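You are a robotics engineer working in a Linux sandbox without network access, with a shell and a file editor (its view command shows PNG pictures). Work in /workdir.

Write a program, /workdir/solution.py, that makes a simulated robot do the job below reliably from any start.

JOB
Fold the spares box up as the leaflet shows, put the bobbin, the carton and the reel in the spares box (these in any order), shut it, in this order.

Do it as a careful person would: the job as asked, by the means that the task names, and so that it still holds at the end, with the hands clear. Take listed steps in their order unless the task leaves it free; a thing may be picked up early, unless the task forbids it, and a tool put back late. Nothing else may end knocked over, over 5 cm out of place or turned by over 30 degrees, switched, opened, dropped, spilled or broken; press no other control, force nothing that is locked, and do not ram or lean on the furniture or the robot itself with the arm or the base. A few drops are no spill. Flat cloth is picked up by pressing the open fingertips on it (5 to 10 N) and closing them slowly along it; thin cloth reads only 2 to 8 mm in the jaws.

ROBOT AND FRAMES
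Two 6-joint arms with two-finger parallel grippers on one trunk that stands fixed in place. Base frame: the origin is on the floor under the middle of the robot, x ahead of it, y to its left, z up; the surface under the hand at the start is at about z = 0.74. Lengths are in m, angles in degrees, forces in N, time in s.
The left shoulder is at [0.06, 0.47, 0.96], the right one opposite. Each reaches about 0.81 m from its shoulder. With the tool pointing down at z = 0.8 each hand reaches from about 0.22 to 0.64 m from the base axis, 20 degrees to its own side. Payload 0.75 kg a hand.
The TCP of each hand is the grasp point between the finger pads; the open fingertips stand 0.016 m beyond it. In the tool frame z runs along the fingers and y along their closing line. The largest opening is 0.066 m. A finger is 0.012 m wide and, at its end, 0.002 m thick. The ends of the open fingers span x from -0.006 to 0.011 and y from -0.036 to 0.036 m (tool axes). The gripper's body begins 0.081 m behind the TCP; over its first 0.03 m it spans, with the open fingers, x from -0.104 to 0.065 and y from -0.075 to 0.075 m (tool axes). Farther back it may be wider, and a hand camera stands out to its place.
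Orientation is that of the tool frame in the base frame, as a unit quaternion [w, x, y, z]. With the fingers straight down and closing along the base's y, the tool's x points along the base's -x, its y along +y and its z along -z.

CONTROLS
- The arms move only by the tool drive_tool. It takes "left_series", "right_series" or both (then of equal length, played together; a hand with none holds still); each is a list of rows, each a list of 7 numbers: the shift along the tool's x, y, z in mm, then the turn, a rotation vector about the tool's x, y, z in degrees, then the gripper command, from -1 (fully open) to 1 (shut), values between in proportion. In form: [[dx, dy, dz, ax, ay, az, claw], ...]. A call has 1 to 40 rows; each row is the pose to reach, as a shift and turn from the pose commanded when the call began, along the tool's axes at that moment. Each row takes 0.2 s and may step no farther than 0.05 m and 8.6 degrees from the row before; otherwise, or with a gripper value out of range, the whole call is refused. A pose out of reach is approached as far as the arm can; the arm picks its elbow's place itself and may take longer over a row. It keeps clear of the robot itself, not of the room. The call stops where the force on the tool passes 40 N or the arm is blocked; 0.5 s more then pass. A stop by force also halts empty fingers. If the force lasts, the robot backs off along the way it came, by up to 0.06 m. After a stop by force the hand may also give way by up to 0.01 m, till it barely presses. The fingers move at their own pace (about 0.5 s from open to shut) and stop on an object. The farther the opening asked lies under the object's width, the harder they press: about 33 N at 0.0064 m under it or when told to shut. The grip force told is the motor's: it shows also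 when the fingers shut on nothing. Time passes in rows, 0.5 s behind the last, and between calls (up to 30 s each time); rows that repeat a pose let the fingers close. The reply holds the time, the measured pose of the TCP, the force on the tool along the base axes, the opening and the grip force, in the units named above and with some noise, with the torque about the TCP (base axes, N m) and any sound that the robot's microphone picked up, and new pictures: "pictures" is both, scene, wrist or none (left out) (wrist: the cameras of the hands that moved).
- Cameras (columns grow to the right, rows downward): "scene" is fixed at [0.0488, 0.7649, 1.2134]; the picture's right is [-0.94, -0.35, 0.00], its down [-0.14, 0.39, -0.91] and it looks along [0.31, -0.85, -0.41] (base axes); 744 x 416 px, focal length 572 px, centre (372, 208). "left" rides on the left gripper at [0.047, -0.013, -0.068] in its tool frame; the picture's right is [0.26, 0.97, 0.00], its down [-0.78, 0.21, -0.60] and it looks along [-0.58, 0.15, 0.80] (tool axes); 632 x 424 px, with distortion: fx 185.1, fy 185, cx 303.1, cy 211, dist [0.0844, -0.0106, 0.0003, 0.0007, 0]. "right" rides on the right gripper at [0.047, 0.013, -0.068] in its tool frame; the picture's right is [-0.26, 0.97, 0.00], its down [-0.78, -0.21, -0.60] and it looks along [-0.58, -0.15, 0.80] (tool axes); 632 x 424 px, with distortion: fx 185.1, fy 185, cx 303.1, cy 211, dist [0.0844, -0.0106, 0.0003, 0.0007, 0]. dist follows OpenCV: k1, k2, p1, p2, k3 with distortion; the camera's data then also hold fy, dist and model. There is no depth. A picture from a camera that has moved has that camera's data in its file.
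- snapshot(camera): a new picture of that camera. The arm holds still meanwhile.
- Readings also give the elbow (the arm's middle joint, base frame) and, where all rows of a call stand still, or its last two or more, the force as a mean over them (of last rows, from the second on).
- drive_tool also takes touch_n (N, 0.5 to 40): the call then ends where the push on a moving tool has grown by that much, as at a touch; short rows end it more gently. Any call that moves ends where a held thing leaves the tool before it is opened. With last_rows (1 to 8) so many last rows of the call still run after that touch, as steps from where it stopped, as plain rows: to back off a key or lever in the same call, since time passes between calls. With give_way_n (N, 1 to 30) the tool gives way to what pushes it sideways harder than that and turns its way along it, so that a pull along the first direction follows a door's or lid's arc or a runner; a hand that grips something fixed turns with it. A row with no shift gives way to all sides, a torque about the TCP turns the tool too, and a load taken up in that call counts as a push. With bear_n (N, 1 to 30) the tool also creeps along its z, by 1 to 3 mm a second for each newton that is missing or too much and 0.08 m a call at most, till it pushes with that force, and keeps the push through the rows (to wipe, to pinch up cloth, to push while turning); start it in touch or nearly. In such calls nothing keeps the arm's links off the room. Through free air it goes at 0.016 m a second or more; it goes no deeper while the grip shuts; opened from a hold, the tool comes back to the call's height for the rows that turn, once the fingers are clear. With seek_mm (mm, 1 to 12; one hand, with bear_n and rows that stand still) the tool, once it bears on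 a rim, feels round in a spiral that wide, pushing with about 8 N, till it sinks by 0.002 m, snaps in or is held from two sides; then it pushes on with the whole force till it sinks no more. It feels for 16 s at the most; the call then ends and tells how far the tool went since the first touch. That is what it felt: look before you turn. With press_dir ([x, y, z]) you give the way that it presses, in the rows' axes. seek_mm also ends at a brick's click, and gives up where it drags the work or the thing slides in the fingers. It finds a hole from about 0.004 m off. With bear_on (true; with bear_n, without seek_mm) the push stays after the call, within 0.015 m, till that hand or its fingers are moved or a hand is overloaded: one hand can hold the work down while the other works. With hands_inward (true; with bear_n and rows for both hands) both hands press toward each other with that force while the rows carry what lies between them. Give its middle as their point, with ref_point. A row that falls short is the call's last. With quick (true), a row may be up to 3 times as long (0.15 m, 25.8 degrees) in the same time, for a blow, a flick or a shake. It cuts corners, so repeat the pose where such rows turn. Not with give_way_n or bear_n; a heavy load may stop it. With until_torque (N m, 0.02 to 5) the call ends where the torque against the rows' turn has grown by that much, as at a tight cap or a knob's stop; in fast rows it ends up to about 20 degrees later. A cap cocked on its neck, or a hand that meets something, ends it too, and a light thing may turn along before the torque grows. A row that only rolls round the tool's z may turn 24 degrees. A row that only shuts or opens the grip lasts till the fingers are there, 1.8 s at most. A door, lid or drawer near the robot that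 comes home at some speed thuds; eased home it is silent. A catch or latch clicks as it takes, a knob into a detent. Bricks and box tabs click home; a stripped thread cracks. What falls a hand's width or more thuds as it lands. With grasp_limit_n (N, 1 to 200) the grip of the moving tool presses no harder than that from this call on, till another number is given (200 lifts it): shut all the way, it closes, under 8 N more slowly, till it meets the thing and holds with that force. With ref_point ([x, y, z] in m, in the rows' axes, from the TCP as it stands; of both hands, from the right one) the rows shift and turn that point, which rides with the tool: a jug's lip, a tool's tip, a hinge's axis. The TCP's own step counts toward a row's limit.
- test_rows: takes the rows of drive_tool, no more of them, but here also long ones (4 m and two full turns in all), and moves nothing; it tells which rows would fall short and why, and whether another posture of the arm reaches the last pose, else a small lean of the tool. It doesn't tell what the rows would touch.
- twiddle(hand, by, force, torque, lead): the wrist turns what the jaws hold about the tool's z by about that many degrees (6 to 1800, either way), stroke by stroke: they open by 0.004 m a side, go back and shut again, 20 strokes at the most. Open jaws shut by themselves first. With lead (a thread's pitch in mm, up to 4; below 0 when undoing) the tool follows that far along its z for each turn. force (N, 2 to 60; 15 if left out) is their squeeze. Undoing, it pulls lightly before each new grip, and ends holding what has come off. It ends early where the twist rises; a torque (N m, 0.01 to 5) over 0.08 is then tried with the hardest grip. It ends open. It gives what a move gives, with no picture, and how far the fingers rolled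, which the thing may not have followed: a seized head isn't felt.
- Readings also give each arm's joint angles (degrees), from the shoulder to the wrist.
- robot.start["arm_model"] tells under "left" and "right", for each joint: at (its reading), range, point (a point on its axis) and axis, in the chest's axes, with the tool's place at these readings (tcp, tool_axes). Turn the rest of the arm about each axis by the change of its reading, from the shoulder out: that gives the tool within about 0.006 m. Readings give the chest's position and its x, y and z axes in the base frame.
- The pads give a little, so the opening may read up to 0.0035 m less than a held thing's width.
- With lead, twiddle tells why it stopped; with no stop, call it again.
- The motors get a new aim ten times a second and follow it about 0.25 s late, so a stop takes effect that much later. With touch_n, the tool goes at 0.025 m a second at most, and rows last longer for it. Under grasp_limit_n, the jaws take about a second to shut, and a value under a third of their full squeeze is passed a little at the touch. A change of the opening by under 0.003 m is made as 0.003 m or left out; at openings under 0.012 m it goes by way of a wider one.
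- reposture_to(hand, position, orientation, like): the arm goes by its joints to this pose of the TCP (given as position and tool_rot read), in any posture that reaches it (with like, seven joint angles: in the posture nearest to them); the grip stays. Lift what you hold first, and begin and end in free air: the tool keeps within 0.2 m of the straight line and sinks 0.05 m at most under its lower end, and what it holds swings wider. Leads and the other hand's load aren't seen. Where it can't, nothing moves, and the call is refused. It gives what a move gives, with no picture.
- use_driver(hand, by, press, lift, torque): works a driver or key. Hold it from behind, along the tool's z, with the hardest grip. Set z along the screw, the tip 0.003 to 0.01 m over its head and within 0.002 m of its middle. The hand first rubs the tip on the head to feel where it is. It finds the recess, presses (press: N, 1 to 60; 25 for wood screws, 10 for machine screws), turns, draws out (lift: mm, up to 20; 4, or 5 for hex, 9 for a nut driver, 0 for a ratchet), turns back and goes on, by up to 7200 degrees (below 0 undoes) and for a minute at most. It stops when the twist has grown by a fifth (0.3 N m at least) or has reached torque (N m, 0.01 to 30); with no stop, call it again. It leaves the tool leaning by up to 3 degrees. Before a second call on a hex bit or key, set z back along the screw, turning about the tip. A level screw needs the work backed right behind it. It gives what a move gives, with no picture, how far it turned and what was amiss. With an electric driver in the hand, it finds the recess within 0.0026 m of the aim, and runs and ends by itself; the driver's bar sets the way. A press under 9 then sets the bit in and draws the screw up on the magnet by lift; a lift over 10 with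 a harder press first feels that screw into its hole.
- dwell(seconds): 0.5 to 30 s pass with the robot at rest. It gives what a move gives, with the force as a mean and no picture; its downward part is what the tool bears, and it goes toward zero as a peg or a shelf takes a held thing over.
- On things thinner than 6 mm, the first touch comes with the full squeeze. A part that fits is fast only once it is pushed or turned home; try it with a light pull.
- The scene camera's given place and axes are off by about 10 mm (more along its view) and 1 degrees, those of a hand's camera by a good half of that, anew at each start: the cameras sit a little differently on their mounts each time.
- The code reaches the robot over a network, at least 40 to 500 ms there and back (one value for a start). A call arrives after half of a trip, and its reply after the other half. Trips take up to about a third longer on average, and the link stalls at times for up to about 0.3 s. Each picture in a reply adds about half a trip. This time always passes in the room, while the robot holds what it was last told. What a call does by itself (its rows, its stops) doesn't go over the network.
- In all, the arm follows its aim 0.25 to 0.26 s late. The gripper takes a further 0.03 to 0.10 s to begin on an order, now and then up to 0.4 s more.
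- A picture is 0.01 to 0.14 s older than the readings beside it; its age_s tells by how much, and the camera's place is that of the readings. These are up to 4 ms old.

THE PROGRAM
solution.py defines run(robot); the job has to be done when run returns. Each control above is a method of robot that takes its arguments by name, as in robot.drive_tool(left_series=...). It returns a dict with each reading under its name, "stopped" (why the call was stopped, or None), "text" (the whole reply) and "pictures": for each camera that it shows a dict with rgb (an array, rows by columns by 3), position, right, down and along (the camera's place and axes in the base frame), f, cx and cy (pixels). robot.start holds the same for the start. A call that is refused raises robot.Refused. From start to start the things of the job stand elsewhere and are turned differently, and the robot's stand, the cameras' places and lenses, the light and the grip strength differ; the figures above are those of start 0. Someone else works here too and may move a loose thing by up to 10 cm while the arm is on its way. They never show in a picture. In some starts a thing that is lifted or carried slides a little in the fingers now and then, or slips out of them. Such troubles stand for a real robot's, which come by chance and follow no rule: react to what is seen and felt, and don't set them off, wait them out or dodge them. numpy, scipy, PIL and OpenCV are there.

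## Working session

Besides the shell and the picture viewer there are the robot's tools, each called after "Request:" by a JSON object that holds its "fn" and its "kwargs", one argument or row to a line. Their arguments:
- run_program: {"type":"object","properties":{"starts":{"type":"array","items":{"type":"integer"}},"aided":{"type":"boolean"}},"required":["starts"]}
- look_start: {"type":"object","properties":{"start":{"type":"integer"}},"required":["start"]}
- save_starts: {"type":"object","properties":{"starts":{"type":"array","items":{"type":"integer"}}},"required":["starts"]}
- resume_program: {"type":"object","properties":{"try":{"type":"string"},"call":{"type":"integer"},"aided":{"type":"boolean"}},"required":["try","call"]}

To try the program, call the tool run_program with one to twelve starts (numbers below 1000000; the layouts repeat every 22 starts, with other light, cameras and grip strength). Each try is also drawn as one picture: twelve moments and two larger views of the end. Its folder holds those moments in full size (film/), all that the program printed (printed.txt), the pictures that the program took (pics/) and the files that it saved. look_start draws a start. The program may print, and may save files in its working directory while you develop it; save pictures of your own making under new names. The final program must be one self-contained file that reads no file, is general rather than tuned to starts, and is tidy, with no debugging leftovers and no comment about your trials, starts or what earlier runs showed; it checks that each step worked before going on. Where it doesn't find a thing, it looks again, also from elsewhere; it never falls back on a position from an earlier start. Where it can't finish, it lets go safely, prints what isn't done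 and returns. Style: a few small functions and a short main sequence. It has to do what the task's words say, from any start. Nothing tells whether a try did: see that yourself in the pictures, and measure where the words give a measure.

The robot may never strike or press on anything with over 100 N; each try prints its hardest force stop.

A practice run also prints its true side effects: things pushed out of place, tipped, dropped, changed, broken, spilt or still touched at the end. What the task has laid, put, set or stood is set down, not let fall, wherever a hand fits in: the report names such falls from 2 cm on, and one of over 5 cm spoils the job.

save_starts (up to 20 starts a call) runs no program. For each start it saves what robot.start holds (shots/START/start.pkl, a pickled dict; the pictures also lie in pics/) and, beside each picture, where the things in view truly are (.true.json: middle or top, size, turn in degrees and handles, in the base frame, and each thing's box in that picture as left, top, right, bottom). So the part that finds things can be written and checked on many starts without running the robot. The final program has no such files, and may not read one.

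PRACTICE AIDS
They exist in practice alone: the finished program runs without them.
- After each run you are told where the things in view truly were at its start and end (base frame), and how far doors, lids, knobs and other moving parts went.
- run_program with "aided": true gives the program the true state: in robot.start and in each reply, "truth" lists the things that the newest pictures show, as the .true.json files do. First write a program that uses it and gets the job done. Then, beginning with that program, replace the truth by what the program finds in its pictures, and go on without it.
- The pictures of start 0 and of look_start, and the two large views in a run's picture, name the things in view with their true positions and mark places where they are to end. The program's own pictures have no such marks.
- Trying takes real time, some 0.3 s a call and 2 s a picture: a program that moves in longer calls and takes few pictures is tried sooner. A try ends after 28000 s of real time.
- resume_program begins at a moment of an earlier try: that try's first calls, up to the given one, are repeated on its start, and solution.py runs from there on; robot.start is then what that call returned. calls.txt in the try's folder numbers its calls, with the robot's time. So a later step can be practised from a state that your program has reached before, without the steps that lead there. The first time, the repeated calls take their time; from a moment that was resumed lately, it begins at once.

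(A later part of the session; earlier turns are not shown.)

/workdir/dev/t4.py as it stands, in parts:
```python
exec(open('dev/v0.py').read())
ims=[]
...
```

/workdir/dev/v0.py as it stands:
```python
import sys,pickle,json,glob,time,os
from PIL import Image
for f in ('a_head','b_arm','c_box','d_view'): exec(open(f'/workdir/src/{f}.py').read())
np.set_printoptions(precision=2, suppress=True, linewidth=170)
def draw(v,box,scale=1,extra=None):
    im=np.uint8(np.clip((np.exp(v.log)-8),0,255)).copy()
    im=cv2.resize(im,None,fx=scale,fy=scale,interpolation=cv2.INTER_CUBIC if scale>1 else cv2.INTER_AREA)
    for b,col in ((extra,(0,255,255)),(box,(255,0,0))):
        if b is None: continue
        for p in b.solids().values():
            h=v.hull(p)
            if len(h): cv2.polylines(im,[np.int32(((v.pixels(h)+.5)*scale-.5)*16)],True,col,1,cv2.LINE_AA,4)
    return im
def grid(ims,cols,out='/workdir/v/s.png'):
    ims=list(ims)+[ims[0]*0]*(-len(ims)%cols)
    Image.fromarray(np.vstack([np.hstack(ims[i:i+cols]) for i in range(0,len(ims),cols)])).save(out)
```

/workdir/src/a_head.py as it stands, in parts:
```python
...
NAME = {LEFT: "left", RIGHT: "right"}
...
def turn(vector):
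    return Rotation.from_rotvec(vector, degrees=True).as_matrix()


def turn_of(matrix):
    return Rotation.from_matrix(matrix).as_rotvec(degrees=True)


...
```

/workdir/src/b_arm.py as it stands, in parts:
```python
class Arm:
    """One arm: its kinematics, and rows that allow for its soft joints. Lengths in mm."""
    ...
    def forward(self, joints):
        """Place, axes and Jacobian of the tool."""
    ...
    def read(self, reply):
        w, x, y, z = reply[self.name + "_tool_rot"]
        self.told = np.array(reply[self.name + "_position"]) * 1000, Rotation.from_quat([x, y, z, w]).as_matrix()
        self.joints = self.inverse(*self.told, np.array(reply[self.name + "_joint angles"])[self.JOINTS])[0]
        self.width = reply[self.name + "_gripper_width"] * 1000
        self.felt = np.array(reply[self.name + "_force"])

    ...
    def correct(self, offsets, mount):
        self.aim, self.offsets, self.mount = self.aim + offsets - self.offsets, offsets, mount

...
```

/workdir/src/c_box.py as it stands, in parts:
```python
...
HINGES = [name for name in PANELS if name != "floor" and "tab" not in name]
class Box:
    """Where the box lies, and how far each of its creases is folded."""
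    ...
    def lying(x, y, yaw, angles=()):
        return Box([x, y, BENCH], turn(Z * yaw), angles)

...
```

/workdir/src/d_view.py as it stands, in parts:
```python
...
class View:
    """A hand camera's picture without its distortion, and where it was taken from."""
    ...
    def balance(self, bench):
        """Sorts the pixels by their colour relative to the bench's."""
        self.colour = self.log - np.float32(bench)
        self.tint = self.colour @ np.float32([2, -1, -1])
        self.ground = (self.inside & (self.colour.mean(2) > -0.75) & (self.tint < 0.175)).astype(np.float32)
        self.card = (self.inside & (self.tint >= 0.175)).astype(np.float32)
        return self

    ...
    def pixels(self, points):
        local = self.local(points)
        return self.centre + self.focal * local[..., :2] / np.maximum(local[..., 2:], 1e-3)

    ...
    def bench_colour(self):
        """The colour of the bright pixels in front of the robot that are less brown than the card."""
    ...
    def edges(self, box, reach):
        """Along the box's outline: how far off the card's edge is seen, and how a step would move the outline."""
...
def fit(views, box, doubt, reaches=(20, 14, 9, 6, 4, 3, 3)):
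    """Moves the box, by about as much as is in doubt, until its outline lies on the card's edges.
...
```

Request:
{"fn": "run_program", "kwargs": {
  "starts": [4,10,12,14],
  "aided": true
}}

```text
start 4: the program ran to its end; ended at 31 s after 24 calls; force stops 0; side effects: none; picture: runs/038_start4/film.png
truly, at the start (base frame, m): spares box middle [0.265, -0.068, 0.741], turned -94.0 degrees; bobbin middle [0.509, 0.07, 0.749], turned -84.0 degrees; spares box inside top [0.267, -0.068, 0.743], turned -94.0 degrees; carton middle [0.423, 0.13, 0.748], turned 151.0 degrees; reel middle [0.365, -0.248, 0.749], turned -153.0 degrees; spares box right back ear middle [0.348, -0.172, 0.741], turned to 0.0 degrees (shut 90.0, open 0.0); spares box right side middle [0.259, -0.167, 0.741], turned to -0.0 degrees (shut 90.0, open 0.0); spares box back wall middle [0.355, -0.074, 0.741], turned to -0.0 degrees (shut 90.0, open 0.0); spares box right lid wing middle [0.436, -0.168, 0.741], turned to 0.0 degrees (shut 90.0, open 0.0); spares box left back ear middle [0.36, 0.025, 0.741], turned to 0.0 degrees (shut 90.0, open 0.0); spares box left side middle [0.272, 0.031, 0.741], turned to -0.0 degrees (shut 90.0, open 0.0); spares box lid middle [0.438, -0.079, 0.741], turned to -0.0 degrees (shut 90.0, open 0.0); spares box right front ear middle [0.168, -0.161, 0.741], turned to -0.0 degrees (shut 90.0, open 0.0); spares box front wall middle [0.176, -0.062, 0.741], turned to -0.0 degrees (shut 90.0, open 0.0); spares box left lid wing middle [0.447, 0.01, 0.741], turned to 0.0 degrees (shut 90.0, open 0.0); spares box left front ear middle [0.18, 0.037, 0.741], turned to -0.0 degrees (shut 90.0, open 0.0)
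truly, at the end (base frame, m): spares box middle [0.265, -0.068, 0.741], turned -94.0 degrees; bobbin middle [0.509, 0.07, 0.749], turned -84.0 degrees; spares box inside top [0.267, -0.068, 0.743], turned -94.0 degrees; carton middle [0.423, 0.13, 0.748], turned 151.0 degrees; reel middle [0.365, -0.248, 0.749], turned -153.0 degrees; spares box right back ear middle [0.348, -0.172, 0.741], turned to 0.0 degrees (shut 90.0, open 0.0); spares box right lid wing middle [0.436, -0.168, 0.741], turned to 0.0 degrees (shut 90.0, open 0.0); spares box left back ear middle [0.36, 0.025, 0.741], turned to 0.0 degrees (shut 90.0, open 0.0); spares box left lid wing middle [0.447, 0.01, 0.741], turned to 0.0 degrees (shut 90.0, open 0.0); spares box right side middle [0.259, -0.167, 0.741], turned to -0.0 degrees (shut 90.0, open 0.0); spares box left side middle [0.272, 0.031, 0.741], turned to -0.0 degrees (shut 90.0, open 0.0); spares box back wall middle [0.355, -0.074, 0.741], turned to -0.0 degrees (shut 90.0, open 0.0); spares box lid middle [0.438, -0.079, 0.741], turned to -0.0 degrees (shut 90.0, open 0.0); spares box right front ear middle [0.168, -0.161, 0.741], turned to -0.0 degrees (shut 90.0, open 0.0); spares box lid flap middle [0.518, -0.084, 0.741], turned to 0.0 degrees (shut 90.0, open 0.0); spares box left front ear middle [0.18, 0.037, 0.741], turned to -0.0 degrees (shut 90.0, open 0.0)
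truly, parts that move: spares box right back ear turns from 90 (shut) to 0 (open) degrees: 0 at the start, 0 to 0 on the way, 0 at the end; spares box right side turns from 90 (shut) to 0 (open) degrees: -0 at the start, -0 to -0 on the way, -0 at the end; spares box back wall turns from 90 (shut) to 0 (open) degrees: -0 at the start, -0 to -0 on the way, -0 at the end; spares box right lid wing turns from 90 (shut) to 0 (open) degrees: 0 at the start, 0 to 0 on the way, 0 at the end; spares box left back ear turns from 90 (shut) to 0 (open) degrees: 0 at the start, 0 to 0 on the way, 0 at the end; spares box left side turns from 90 (shut) to 0 (open) degrees: -0 at the start, -0 to -0 on the way, -0 at the end; spares box lid turns from 90 (shut) to 0 (open) degrees: -0 at the start, -0 to -0 on the way, -0 at the end; spares box right front ear turns from 90 (shut) to 0 (open) degrees: -0 at the start, -0 to -0 on the way, -0 at the end
1 t1 fly<look_from:513 l e=[0 0 1] F=[ 2 -2  3] w=66 r e=[-1  1  0] F=[1 1 3] w=66 box [-65 -68] -3 bobbin=(509, 70, 749, -84, 0) carton=(423, 130, 748, 151, 0) reel=(365, -248, 749, -153, 0) 
4 t4 fly<look_from:513 l e=[0 1 0] F=[ 0 -1  4] w=66 r e=[0 1 1] F=[ 6  5 -2] w=66 box [-35 -28] -3  
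7 t7 fly<look_from:513 l e=[ 0  1 -1] F=[ 4 -6 -1] w=66 r e=[-1  0  2] F=[ 5  6 -2] w=66 box [-34 -28] -3  
10 t11 fly<look_from:513 l e=[0 0 0] F=[ 1 -1  2] w=66 r e=[1 1 2] F=[-5 -3  1] w=66 box [-34 -28] -3  
13 t14 fly<look_from:513 l e=[2 0 0] F=[ 0  1 -5] w=66 r e=[2 1 3] F=[ 1  2 -3] w=66 box [-35 -28] -3  
16 t18 fly<look_from:513 l e=[1 0 1] F=[-6  5  0] w=66 r e=[1 1 1] F=[-6 -4  0] w=66 box [-35 -28] -3  
cpu 4.201481628 box [265.4 -66.9 740. ] -3.45 true [265.5 -68.  740. ] -3.41
left [-1.07, -0.31, 0.41, 1.86, 0.49, 1.36] [-0.83, -5.31, -0.23, -0.12, 0.56, -0.03]
right [-0.97, 0.01, -0.04, 3.24, 0.19, -2.79] [-7.41, 0.12, 3.7, 0.32, 0.33, -0.24]
19 t28 fly l e=[ 1  0 -1] F=[-7  8  2] w=66 r e=[1 0 0] F=[1 2 3] w=66 box [265 -68] -3  
22 t30 fly l e=[ 0  2 -8] F=[-1  1 -4] w=66 box [265 -68] -3  
23 t31 fly l e=[-2  0 -3] F=[ 8 -8 -3] w=66 box [266 -68] -3

start 10: the program ran to its end; ended at 41 s after 24 calls; force stops 0; side effects: none; picture: runs/038_start10/film.png
truly, at the start (base frame, m): spares box middle [0.263, 0.095, 0.741], turned -66.0 degrees; bobbin middle [0.534, 0.268, 0.749], turned 47.0 degrees; spares box inside top [0.265, 0.096, 0.743], turned -66.0 degrees; carton middle [0.317, 0.305, 0.748], turned -167.0 degrees; reel middle [0.368, -0.123, 0.749], turned -18.0 degrees; spares box right side middle [0.303, 0.004, 0.741], turned to -0.0 degrees (shut 90.0, open 0.0); spares box right front ear middle [0.219, -0.032, 0.741], turned to -0.0 degrees (shut 90.0, open 0.0); spares box right back ear middle [0.384, 0.04, 0.741], turned to 0.0 degrees (shut 90.0, open 0.0); spares box front wall middle [0.182, 0.059, 0.741], turned to -0.0 degrees (shut 90.0, open 0.0); spares box wall top middle [0.158, 0.049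, 0.741], turned to -0.0 degrees (shut 90.0, open 0.0); spares box back wall middle [0.345, 0.131, 0.741], turned to -0.0 degrees (shut 90.0, open 0.0); spares box inner wall middle [0.135, 0.038, 0.741], turned to -0.0 degrees (shut 90.0, open 0.0); spares box left back ear middle [0.305, 0.221, 0.741], turned to 0.0 degrees (shut 90.0, open 0.0); spares box left lid wing middle [0.389, 0.247, 0.741], turned to 0.0 degrees (shut 90.0, open 0.0); spares box right lid wing middle [0.46, 0.085, 0.741], turned to 0.0 degrees (shut 90.0, open 0.0); spares box left side middle [0.223, 0.186, 0.741], turned to 0.0 degrees (shut 90.0, open 0.0)
truly, at the end (base frame, m): spares box middle [0.263, 0.095, 0.741], turned -66.0 degrees; bobbin middle [0.534, 0.268, 0.749], turned 47.0 degrees; spares box inside top [0.265, 0.096, 0.743], turned -66.0 degrees; carton middle [0.317, 0.305, 0.748], turned -167.0 degrees; reel middle [0.368, -0.123, 0.749], turned -18.0 degrees; spares box left back ear middle [0.305, 0.221, 0.741], turned to 0.0 degrees (shut 90.0, open 0.0); spares box left lid wing middle [0.389, 0.247, 0.741], turned to 0.0 degrees (shut 90.0, open 0.0); spares box right side middle [0.303, 0.004, 0.741], turned to -0.0 degrees (shut 90.0, open 0.0); spares box left side middle [0.223, 0.186, 0.741], turned to 0.0 degrees (shut 90.0, open 0.0); spares box right back ear middle [0.384, 0.04, 0.741], turned to 0.0 degrees (shut 90.0, open 0.0); spares box right front ear middle [0.219, -0.032, 0.741], turned to -0.0 degrees (shut 90.0, open 0.0); spares box lid middle [0.422, 0.165, 0.741], turned to -0.0 degrees (shut 90.0, open 0.0); spares box back wall middle [0.345, 0.131, 0.741], turned to -0.0 degrees (shut 90.0, open 0.0); spares box lid flap middle [0.495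, 0.197, 0.741], turned to 0.0 degrees (shut 90.0, open 0.0); spares box right lid wing middle [0.46, 0.085, 0.741], turned to 0.0 degrees (shut 90.0, open 0.0); spares box front wall middle [0.182, 0.059, 0.741], turned to -0.0 degrees (shut 90.0, open 0.0)
truly, parts that move: spares box right side turns from 90 (shut) to 0 (open) degrees: -0 at the start, -0 to -0 on the way, -0 at the end; spares box right front ear turns from 90 (shut) to 0 (open) degrees: -0 at the start, -0 to -0 on the way, -0 at the end; spares box right back ear turns from 90 (shut) to 0 (open) degrees: 0 at the start, 0 to 0 on the way, 0 at the end; spares box front wall turns from 90 (shut) to 0 (open) degrees: -0 at the start, -0 to -0 on the way, -0 at the end; spares box wall top turns from 90 (shut) to 0 (open) degrees: -0 at the start, -0 to -0 on the way, -0 at the end; spares box back wall turns from 90 (shut) to 0 (open) degrees: -0 at the start, -0 to -0 on the way, -0 at the end; spares box inner wall turns from 90 (shut) to 0 (open) degrees: -0 at the start, -0 to -0 on the way, -0 at the end; spares box left back ear turns from 90 (shut) to 0 (open) degrees: 0 at the start, 0 to 0 on the way, 0 at the end
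1 t2 fly<look_from:513 l e=[ 0 -1 -1] F=[-5  4 -1] w=66 r e=[-1  0  0] F=[6 6 0] w=66 box [-67  95] 24 bobbin=(534, 268, 749, 47, 0) carton=(317, 305, 748, -167, 0) reel=(368, -123, 749, -18, 0) 
4 t5 fly<look_from:513 l e=[1 0 0] F=[ 5 -4 -2] w=66 r e=[-1  0  3] F=[0 0 3] w=66 box [-37  55] 24  
7 t10 fly<look_from:513 l e=[0 0 0] F=[ 5 -4  0] w=66 r e=[-1 -1  0] F=[ 4  6 -1] w=66 box [-37  55] 24  
10 t15 fly<look_from:513 l e=[ 2 -1  1] F=[-6  2  1] w=66 r e=[-1  0  2] F=[-1  1  2] w=66 box [-37  55] 24  
13 t19 fly<look_from:513 l e=[ 2 -1  2] F=[ 1 -1 -4] w=66 r e=[0 0 2] F=[ 0  0 -4] w=66 box [-37  55] 24  
16 t24 fly<look_from:513 l e=[ 1  0 -1] F=[-4  4 -1] w=66 r e=[0 0 3] F=[-5 -4  0] w=66 box [-37  55] 24  
cpu 4.4114920280000005 box [264.6  93.3 740. ] 23.59 true [263.  95. 740.] 23.88
left [-0.92, -0.21, 0.13, 3.56, -0.55, -3.95] [5.02, 1.89, -0.39, -0.14, -0.26, 0.2]
right [-0.46, 0.17, -0.18, 0.08, 0.85, -0.41] [-1.24, -3.37, -1.49, 0.44, 0.02, 0.02]
19 t35 fly l e=[ 1 -1 -1] F=[-6  4  1] w=66 r e=[1 3 3] F=[-3 -4  2] w=66 box [263  95] 24  
22 t38 fly l e=[ 0 -1 -4] F=[-2  0 -4] w=66 box [263  95] 24  
23 t40 fly l e=[ 0 -3  1] F=[ 6 -3 -3] w=66 box [263  95] 24

start 12: the program ran to its end; ended at 35 s after 24 calls; force stops 0; side effects: none; picture: runs/038_start12/film.png
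truly, at the start (base frame, m): spares box middle [0.367, 0.123, 0.741], turned -84.0 degrees; bobbin middle [0.352, 0.305, 0.749], turned 37.0 degrees; spares box inside top [0.368, 0.123, 0.743], turned -84.0 degrees; carton middle [0.421, 0.305, 0.748], turned -142.0 degrees; reel middle [0.425, -0.117, 0.749], turned -97.0 degrees; spares box right front ear middle [0.285, 0.015, 0.741], turned to -0.0 degrees (shut 90.0, open 0.0); spares box right side middle [0.376, 0.024, 0.741], turned to -0.0 degrees (shut 90.0, open 0.0); spares box front wall middle [0.278, 0.114, 0.741], turned to -0.0 degrees (shut 90.0, open 0.0); spares box wall top middle [0.252, 0.111, 0.741], turned to -0.0 degrees (shut 90.0, open 0.0); spares box inner wall middle [0.227, 0.109, 0.741], turned to -0.0 degrees (shut 90.0, open 0.0); spares box right back ear middle [0.465, 0.033, 0.741], turned to 0.0 degrees (shut 90.0, open 0.0); spares box left side middle [0.357, 0.221, 0.741], turned to -0.0 degrees (shut 90.0, open 0.0); spares box left back ear middle [0.445, 0.23, 0.741], turned to 0.0 degrees (shut 90.0, open 0.0); spares box back wall middle [0.455, 0.132, 0.741], turned to -0.0 degrees (shut 90.0, open 0.0); spares box left front ear middle [0.265, 0.212, 0.741], turned to -0.0 degrees (shut 90.0, open 0.0); spares box left lid wing middle [0.533, 0.228, 0.741], turned to 0.0 degrees (shut 90.0, open 0.0)
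truly, at the end (base frame, m): spares box middle [0.367, 0.123, 0.741], turned -84.0 degrees; bobbin middle [0.352, 0.305, 0.749], turned 37.0 degrees; spares box inside top [0.368, 0.123, 0.743], turned -84.0 degrees; carton middle [0.421, 0.305, 0.748], turned -142.0 degrees; reel middle [0.425, -0.117, 0.749], turned -97.0 degrees; spares box left back ear middle [0.445, 0.23, 0.741], turned to 0.0 degrees (shut 90.0, open 0.0); spares box left side middle [0.357, 0.221, 0.741], turned to -0.0 degrees (shut 90.0, open 0.0); spares box left lid wing middle [0.533, 0.228, 0.741], turned to 0.0 degrees (shut 90.0, open 0.0); spares box right side middle [0.376, 0.024, 0.741], turned to -0.0 degrees (shut 90.0, open 0.0); spares box right back ear middle [0.465, 0.033, 0.741], turned to 0.0 degrees (shut 90.0, open 0.0); spares box back wall middle [0.455, 0.132, 0.741], turned to -0.0 degrees (shut 90.0, open 0.0); spares box left front ear middle [0.265, 0.212, 0.741], turned to -0.0 degrees (shut 90.0, open 0.0); spares box right front ear middle [0.285, 0.015, 0.741], turned to -0.0 degrees (shut 90.0, open 0.0); spares box right lid wing middle [0.55, 0.052, 0.741], turned to 0.0 degrees (shut 90.0, open 0.0); spares box lid middle [0.539, 0.14, 0.741], turned to -0.0 degrees (shut 90.0, open 0.0); spares box front wall middle [0.278, 0.114, 0.741], turned to -0.0 degrees (shut 90.0, open 0.0)
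truly, parts that move: spares box right front ear turns from 90 (shut) to 0 (open) degrees: -0 at the start, -0 to -0 on the way, -0 at the end; spares box right side turns from 90 (shut) to 0 (open) degrees: -0 at the start, -0 to -0 on the way, -0 at the end; spares box front wall turns from 90 (shut) to 0 (open) degrees: -0 at the start, -0 to -0 on the way, -0 at the end; spares box wall top turns from 90 (shut) to 0 (open) degrees: -0 at the start, -0 to -0 on the way, -0 at the end; spares box inner wall turns from 90 (shut) to 0 (open) degrees: -0 at the start, -0 to -0 on the way, -0 at the end; spares box right back ear turns from 90 (shut) to 0 (open) degrees: 0 at the start, 0 to 0 on the way, 0 at the end; spares box left side turns from 90 (shut) to 0 (open) degrees: -0 at the start, -0 to -0 on the way, -0 at the end; spares box left back ear turns from 90 (shut) to 0 (open) degrees: 0 at the start, 0 to 0 on the way, 0 at the end
1 t2 fly<look_from:513 l e=[ 1 -1 -2] F=[-5  5 -1] w=66 r e=[-1 -1 -1] F=[6 6 1] w=66 box [ 36 123] 6 bobbin=(352, 305, 749, 37, 0) carton=(421, 305, 748, -142, 0) reel=(425, -117, 749, -97, 0) 
4 t5 fly<look_from:513 l e=[ 1  2 -2] F=[ 0 -1  3] w=66 r e=[0 0 1] F=[0 1 3] w=66 box [26 83] 6  
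7 t8 fly<look_from:513 l e=[ 0  1 -3] F=[ 4 -4 -2] w=66 r e=[-1 -1 -2] F=[ 5  6 -1] w=66 box [26 83] 6  
10 t13 fly<look_from:513 l e=[2 1 0] F=[-6  1  2] w=66 r e=[2 2 3] F=[-7 -3  1] w=66 box [26 83] 6  
13 t17 fly<look_from:513 l e=[ 0  2 -3] F=[ 3 -4 -3] w=66 r e=[1 1 1] F=[ 1  0 -4] w=66 box [26 83] 6  
16 t21 fly<look_from:513 l e=[ 2  1 -1] F=[-6  4  0] w=66 r e=[0 1 3] F=[-5 -4  1] w=66 box [26 83] 6  
cpu 4.764538881 box [366.8 116.3 740. ] 5.06 true [366.5 122.7 740. ] 5.61
left [1.25, 0.48, -0.73, -2.41, 0.21, -1.08] [4.06, -3.23, -4.32, -0.73, -0.15, 0.13]
right [1.53, 1.2, -1.02, -7.18, 2.47, 0.75] [-6.24, 0.91, 6.72, 0.12, -0.5, 0.02]
19 t32 fly l e=[1 1 0] F=[ 5 -3 -2] w=66 r e=[1 2 3] F=[-5 -4  1] w=66 box [366 123] 6  
22 t34 fly l e=[1 2 0] F=[ 0 -1 -5] w=66 box [366 123] 6  
23 t35 fly l e=[2 2 1] F=[-7  2  1] w=66 box [366 123] 6

start 14: the program ran to its end; ended at 31 s after 24 calls; force stops 0; side effects: none; picture: runs/038_start14/film.png
truly, at the start (base frame, m): spares box middle [0.351, -0.092, 0.741], turned -73.0 degrees; bobbin middle [0.591, 0.086, 0.749], turned -2.0 degrees; spares box inside top [0.353, -0.091, 0.743], turned -73.0 degrees; carton middle [0.426, 0.119, 0.748], turned -148.0 degrees; reel middle [0.279, -0.3, 0.749], turned -116.0 degrees; spares box left back ear middle [0.408, 0.028, 0.741], turned to 0.0 degrees (shut 90.0, open 0.0); spares box left side middle [0.323, 0.003, 0.741], turned to -0.0 degrees (shut 90.0, open 0.0); spares box right side middle [0.38, -0.187, 0.741], turned to -0.0 degrees (shut 90.0, open 0.0); spares box left lid wing middle [0.494, 0.044, 0.741], turned to 0.0 degrees (shut 90.0, open 0.0); spares box left front ear middle [0.235, -0.023, 0.741], turned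 to -0.0 degrees (shut 90.0, open 0.0); spares box right back ear middle [0.465, -0.161, 0.741], turned to 0.0 degrees (shut 90.0, open 0.0); spares box back wall middle [0.437, -0.066, 0.741], turned to -0.0 degrees (shut 90.0, open 0.0); spares box right front ear middle [0.292, -0.213, 0.741], turned to -0.0 degrees (shut 90.0, open 0.0); spares box lid middle [0.517, -0.042, 0.741], turned to -0.0 degrees (shut 90.0, open 0.0); spares box front wall middle [0.266, -0.118, 0.741], turned to -0.0 degrees (shut 90.0, open 0.0); spares box right lid wing middle [0.545, -0.126, 0.741], turned to 0.0 degrees (shut 90.0, open 0.0)
truly, at the end (base frame, m): spares box middle [0.351, -0.092, 0.741], turned -73.0 degrees; bobbin middle [0.591, 0.086, 0.749], turned -2.0 degrees; spares box inside top [0.353, -0.091, 0.743], turned -73.0 degrees; carton middle [0.426, 0.119, 0.748], turned -148.0 degrees; reel middle [0.279, -0.3, 0.749], turned -116.0 degrees; spares box left back ear middle [0.408, 0.028, 0.741], turned to 0.0 degrees (shut 90.0, open 0.0); spares box right front ear middle [0.292, -0.213, 0.741], turned to -0.0 degrees (shut 90.0, open 0.0); spares box left lid wing middle [0.494, 0.044, 0.741], turned to 0.0 degrees (shut 90.0, open 0.0); spares box left side middle [0.323, 0.003, 0.741], turned to -0.0 degrees (shut 90.0, open 0.0); spares box right side middle [0.38, -0.187, 0.741], turned to -0.0 degrees (shut 90.0, open 0.0); spares box back wall middle [0.437, -0.066, 0.741], turned to -0.0 degrees (shut 90.0, open 0.0); spares box lid middle [0.517, -0.042, 0.741], turned to -0.0 degrees (shut 90.0, open 0.0); spares box wall top middle [0.241, -0.125, 0.741], turned to -0.0 degrees (shut 90.0, open 0.0); spares box inner wall middle [0.216,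 -0.132, 0.741], turned to 0.0 degrees (shut 90.0, open 0.0); spares box front wall middle [0.266, -0.118, 0.741], turned to -0.0 degrees (shut 90.0, open 0.0); spares box lid flap middle [0.593, -0.019, 0.741], turned to 0.0 degrees (shut 90.0, open 0.0)
truly, parts that move: spares box left back ear turns from 90 (shut) to 0 (open) degrees: 0 at the start, 0 to 0 on the way, 0 at the end; spares box left side turns from 90 (shut) to 0 (open) degrees: -0 at the start, -0 to -0 on the way, -0 at the end; spares box right side turns from 90 (shut) to 0 (open) degrees: -0 at the start, -0 to -0 on the way, -0 at the end; spares box left lid wing turns from 90 (shut) to 0 (open) degrees: 0 at the start, 0 to 0 on the way, 0 at the end; spares box left front ear turns from 90 (shut) to 0 (open) degrees: -0 at the start, -0 to -0 on the way, -0 at the end; spares box right back ear turns from 90 (shut) to 0 (open) degrees: 0 at the start, 0 to 0 on the way, 0 at the end; spares box back wall turns from 90 (shut) to 0 (open) degrees: -0 at the start, -0 to -0 on the way, -0 at the end; spares box right front ear turns from 90 (shut) to 0 (open) degrees: -0 at the start, -0 to -0 on the way, -0 at the end
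1 t2 fly<look_from:513 l e=[ 0  0 -1] F=[ 6 -6  0] w=66 r e=[ 0  0 -3] F=[1 0 2] w=66 box [ 21 -92] 17 bobbin=(591, 86, 749, -2, 0) carton=(426, 119, 748, -148, 0) reel=(279, -300, 749, -116, 0) 
4 t4 fly<look_from:513 l e=[1 0 2] F=[ 1 -1  3] w=66 r e=[ 1 -1 -1] F=[2 1 3] w=66 box [ 11 -52] 17  
7 t7 fly<look_from:513 l e=[ 0  0 -2] F=[ 4 -5 -2] w=66 r e=[ 0 -1  0] F=[ 5  5 -1] w=66 box [ 11 -52] 17  
10 t11 fly<look_from:513 l e=[ 2 -2  2] F=[-6  3  0] w=66 r e=[3 0 0] F=[-6 -3  2] w=66 box [ 11 -52] 17  
13 t14 fly<look_from:513 l e=[1 0 0] F=[ 1  0 -4] w=66 r e=[ 1 -1  0] F=[ 3  4 -2] w=66 box [ 11 -52] 17  
16 t18 fly<look_from:513 l e=[ 0 -1  2] F=[-6  6 -1] w=66 r e=[3 1 0] F=[-6 -4  0] w=66 box [ 11 -52] 17  
cpu 4.065668768 box [348.2 -87.8 740. ] 16.42 true [351. -92. 740.] 16.67
left [1.25, 0.29, -0.02, -4.24, 0.29, 1.3] [-1.3, -9.13, 6.13, 0.48, 0.58, 0.01]
right [-0.93, 0.28, -0.44, 3.05, 1.59, -1.52] [-1.21, -2.29, 6.78, -0.08, -0.04, -0.09]
IK! posture left [39. 72. 15. -9. 81. 39.]
19 t27 fly l e=[ 4 -2 21] F=[-3  3  4] w=66 r e=[2 1 3] F=[ 4  4 -2] w=66 box [351 -92] 17  
IK! left [39. 69. 20. -9. 79. 40.]
22 t29 fly l e=[ 4  0 12] F=[-1  0  1] w=66 box [351 -92] 17  
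23 t31 fly l e=[-1 -1 -3] F=[ 7 -7 -3] w=66 box [351 -92] 17
```

```bash
cd /workdir && cat >> dev/v0.py <<'E'
def t_things(sh): return {t['name'].replace('spares box ','').replace('lid wing','wing').replace('lid flap','flap'):t for t in sh['truth'][::-1]}
def t_box(T):
    a=[];b=[]
    for k,p in (('left side',(0,76.3)),('right side',(0,-76.3)),('front wall',(-66.4,0)),('back wall',(66.6,0))):
        if k in T: a.append(p); b.append(T[k]['pivot'][:2])
    if len(a)<2: return None
    a=np.array(a); b=np.array(b)*1000; A=a-a.mean(0); Bb=b-b.mean(0)
    yaw=np.degrees(np.arctan2((A[:,0]*Bb[:,1]-A[:,1]*Bb[:,0]).sum(),(A*Bb).sum())); B=turn(Z*yaw)
    return Box.lying(*(b.mean(0)-B[:2,:2]@a.mean(0)),yaw,{k:t['now'] for k,t in T.items() if 'now' in t})
def load(run):
    d=glob.glob(f'/workdir/runs/{run}*')[0]; S=pickle.load(open(d+'/shots.pkl','rb')); st=pickle.load(open(d+'/start.pkl','rb'))
    arms={h:Arm(h,st) for h in NAME}; fs=sorted(glob.glob(d+'/pics/*.png')); fs=[f for f in fs if not os.path.basename(f).startswith('000')][-len(S):]
    for h in NAME:
        c=[s for s in S if s['side']==h][-1]; arms[h].correct(*c['cal']); arms[h].bench=c['bench']
    for s,f in zip(S,fs):
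        assert NAME[s['side']] in f; s['file']=f
    return S,arms
def view(s,arms):
    a=arms[s['side']]; a.joints=s['joints']; v=View({**s['pic'],'rgb':np.array(Image.open(s['file']).convert('RGB'))},a)
    return v.balance(a.bench if a.bench is not None else v.bench_colour())
E
ls runs/038_start4 runs/038_start4/pics | head -20; cat > dev/t5.py <<'E'
exec(open('dev/v0.py').read())
ims=[];tips=[]
for k in (4,10,12,14):
    S,arms=load(f'038_start{k}'); V=[view(s,arms) for s in S[:12]]; box=Box(**S[12]['box']); box=fit(V,t_box(t_things(S[0])),np.r_[20,20,0,0,0,4,np.zeros(len(HINGES))])[0]
    print(k,box.place,box.yaw)
    for v in V:
        f,n,K=fit([v],box,np.r_[20,20,20,4,4,4,np.zeros(len(HINGES))],(6,4,3,3)); m=v.edges(box,4)[0]
        print('  ',v.arm.name,n,f.place-box.place,turn_of(f.axes@box.axes.T),np.median(m).round(2),np.median(np.abs(m)).round(2))
    if k==12: ims=[draw(v,box,.6) for v in V]
    for v in V[:2]:
        p,R,_=v.arm.forward(v.joints+v.arm.offsets); im=cv2.resize(np.uint8(np.clip(np.exp(v.log)*1.3-8,0,255)),None,fx=4,fy=4,interpolation=cv2.INTER_CUBIC)
        for sg in (1,-1):
            P=np.array([(-6,sg*33,16),(6,sg*33,16),(6,sg*35,16),(-6,sg*35,16)])@R.T+p
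            cv2.polylines(im,[np.int32(((v.pixels(P)+.5)*4-.5)*16)],True,(255,0,0),1,cv2.LINE_AA,4)
        tips.append(im[130*4:230*4,205*4:405*4])
grid(ims,4); grid(tips,2,'v/t.png')
E
python3 dev/t5.py
```

```text
runs/038_start4:
calls.txt
film
film.png
pics
printed.txt
shots.pkl
solution.py
start.pkl

runs/038_start4/pics:
000_left.json
000_left.png
000_right.json
000_right.png
000_scene.json
000_scene.png
002_left.json
002_left.png
003_right.json
4 [265.41 -66.91 740.  ] -3.3893362808579557
   left 83 [ 0.08 -0.08 -0.75] [-0.12 -0.18 -0.09] 0.06 0.14
   right 125 [-0.41  0.02  0.75] [-0.2  -0.08 -0.15] 0.15 0.18
   left 133 [-0.46 -0.09 -0.23] [-0.17 -0.15 -0.01] 0.03 0.11
   right 148 [-0.48  0.09  0.42] [-0.22 -0.22 -0.23] 0.09 0.15
   left 101 [ 0.15  0.32 -0.47] [-0.06  0.   -0.15] -0.08 0.13
   right 118 [-0.54  0.62 -0.06] [-0.41 -0.05 -0.26] -0.16 0.28
   left 129 [ 0.78 -1.54 -1.02] [-0.21 -0.07  0.02] -0.08 0.11
   right 158 [ 0.26  0.39 -0.26] [-0.1   0.08 -0.03] -0.22 0.22
   left 101 [-0.1   0.37  1.2 ] [-0.13  0.24 -0.25] 0.04 0.16
   right 136 [-0.17 -0.27  1.12] [-0.14  0.24  0.02] 0.06 0.11
   left 91 [ 0.85 -0.14 -0.5 ] [ 0.02  0.29 -0.4 ] -0.1 0.16
   right 73 [ 1.09 -0.37  0.15] [0.02 0.45 0.25] 0.01 0.15
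10 [264.57  93.37 740.  ] 23.577474830565976
   left 129 [-0.03 -0.38  0.7 ] [0.02 0.14 0.05] 0.02 0.1
   right 81 [ 0.7   0.78 -1.07] [0.22 0.04 0.1 ] 0.09 0.16
   left 159 [-0.05  0.15  0.24] [-0.04  0.01 -0.02] 0.11 0.14
   right 120 [0.08 0.05 0.13] [-0.05 -0.15 -0.04] -0.02 0.13
   left 145 [ 0.26 -0.06 -0.14] [-0.03 -0.02  0.07] -0.02 0.12
   right 78 [ 0.02 -0.17  0.27] [-0.1   0.08  0.06] -0.09 0.12
   left 122 [-0.04 -1.16 -0.45] [ 0.18 -0.11  0.24] -0.02 0.11
   right 115 [ 0.17 -0.31 -0.12] [-0.21  0.02  0.1 ] -0.04 0.09
   left 168 [ 0.1  -0.19 -0.28] [0.21 0.04 0.07] -0.11 0.15
   right 99 [-0.37 -0.87  0.94] [-0.07  0.1   0.07] 0.05 0.13
   left 88 [-0.01 -0.2   0.2 ] [ 0.22  0.11 -0.06] -0.02 0.12
   right 97 [ 0.61 -0.71  1.28] [-0.37 -0.01  0.12] -0.03 0.11
12 [366.7  116.32 740.  ] 5.008279825250184
   left 136 [ 0.19  0.8  -0.59] [-0.69  0.16 -0.01] -0.1 0.19
   right 53 [-0.21 -0.78  0.51] [ 0.1  -0.22 -0.05] 0.39 0.39
   left 173 [ 0.04  0.46 -0.1 ] [-0.36  0.07 -0.06] 0.09 0.19
   right 135 [0.15 0.16 0.04] [0.28 0.43 0.41] 0.08 0.3
   left 142 [2.   0.49 0.11] [-0.76  0.1  -0.04] 0.02 0.31
   right 89 [1.26 0.38 0.36] [0.18 0.46 0.26] -0.15 0.18
   left 140 [ 0.4  -0.27 -0.63] [-0.16 -0.09 -0.04] -0.06 0.17
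   right 107 [ 0.1   0.28 -0.52] [0.17 0.35 0.44] 0.22 0.37
   left 149 [ 0.1   0.18 -0.08] [-0.56  0.13  0.03] 0.15 0.27
   right 95 [ 0.42 -0.33  0.96] [-0.04  0.32  0.31] 0.04 0.16
   left 92 [-1.16 -0.15 -0.05] [-0.03 -0.1  -0.04] -0.0 0.11
   right 116 [ 1.8  -1.04  1.52] [-0.17  0.42  0.48] 0.31 0.31
14 [348.16 -87.74 740.  ] 16.436331707143477
   left 106 [ 0.89 -0.11 -0.73] [-0.35  0.18 -0.2 ] 0.03 0.12
   right 140 [-0.18 -0.18 -0.13] [ 0.03  0.09 -0.  ] -0.04 0.14
   left 146 [ 0.51  0.08 -0.13] [-0.26  0.03 -0.06] 0.08 0.13
   right 179 [ 0.02 -0.01 -0.27] [-0.04  0.07 -0.03] -0.1 0.13
   left 115 [ 0.66  0.01 -0.66] [-0.14  0.07 -0.12] -0.16 0.2
   right 127 [1.02 0.5  0.13] [ 0.06  0.15 -0.11] -0.05 0.17
   left 180 [-0.03  0.09 -0.27] [-0.02  0.09 -0.09] 0.14 0.23
   right 149 [ 0.89  0.18 -0.15] [-0.14  0.06  0.07] -0.08 0.19
   left 99 [ 0.   -0.26  0.39] [-0.1   0.13 -0.14] -0.04 0.21
   right 159 [-0.1  -0.12  0.68] [0.05 0.09 0.05] 0.13 0.18
   left 99 [1.24 0.92 1.27] [ 0.17  0.23 -0.19] 0.12 0.21
   right 93 [ 0.28 -0.37  0.17] [ 0.09  0.27 -0.04] 0.08 0.15
```

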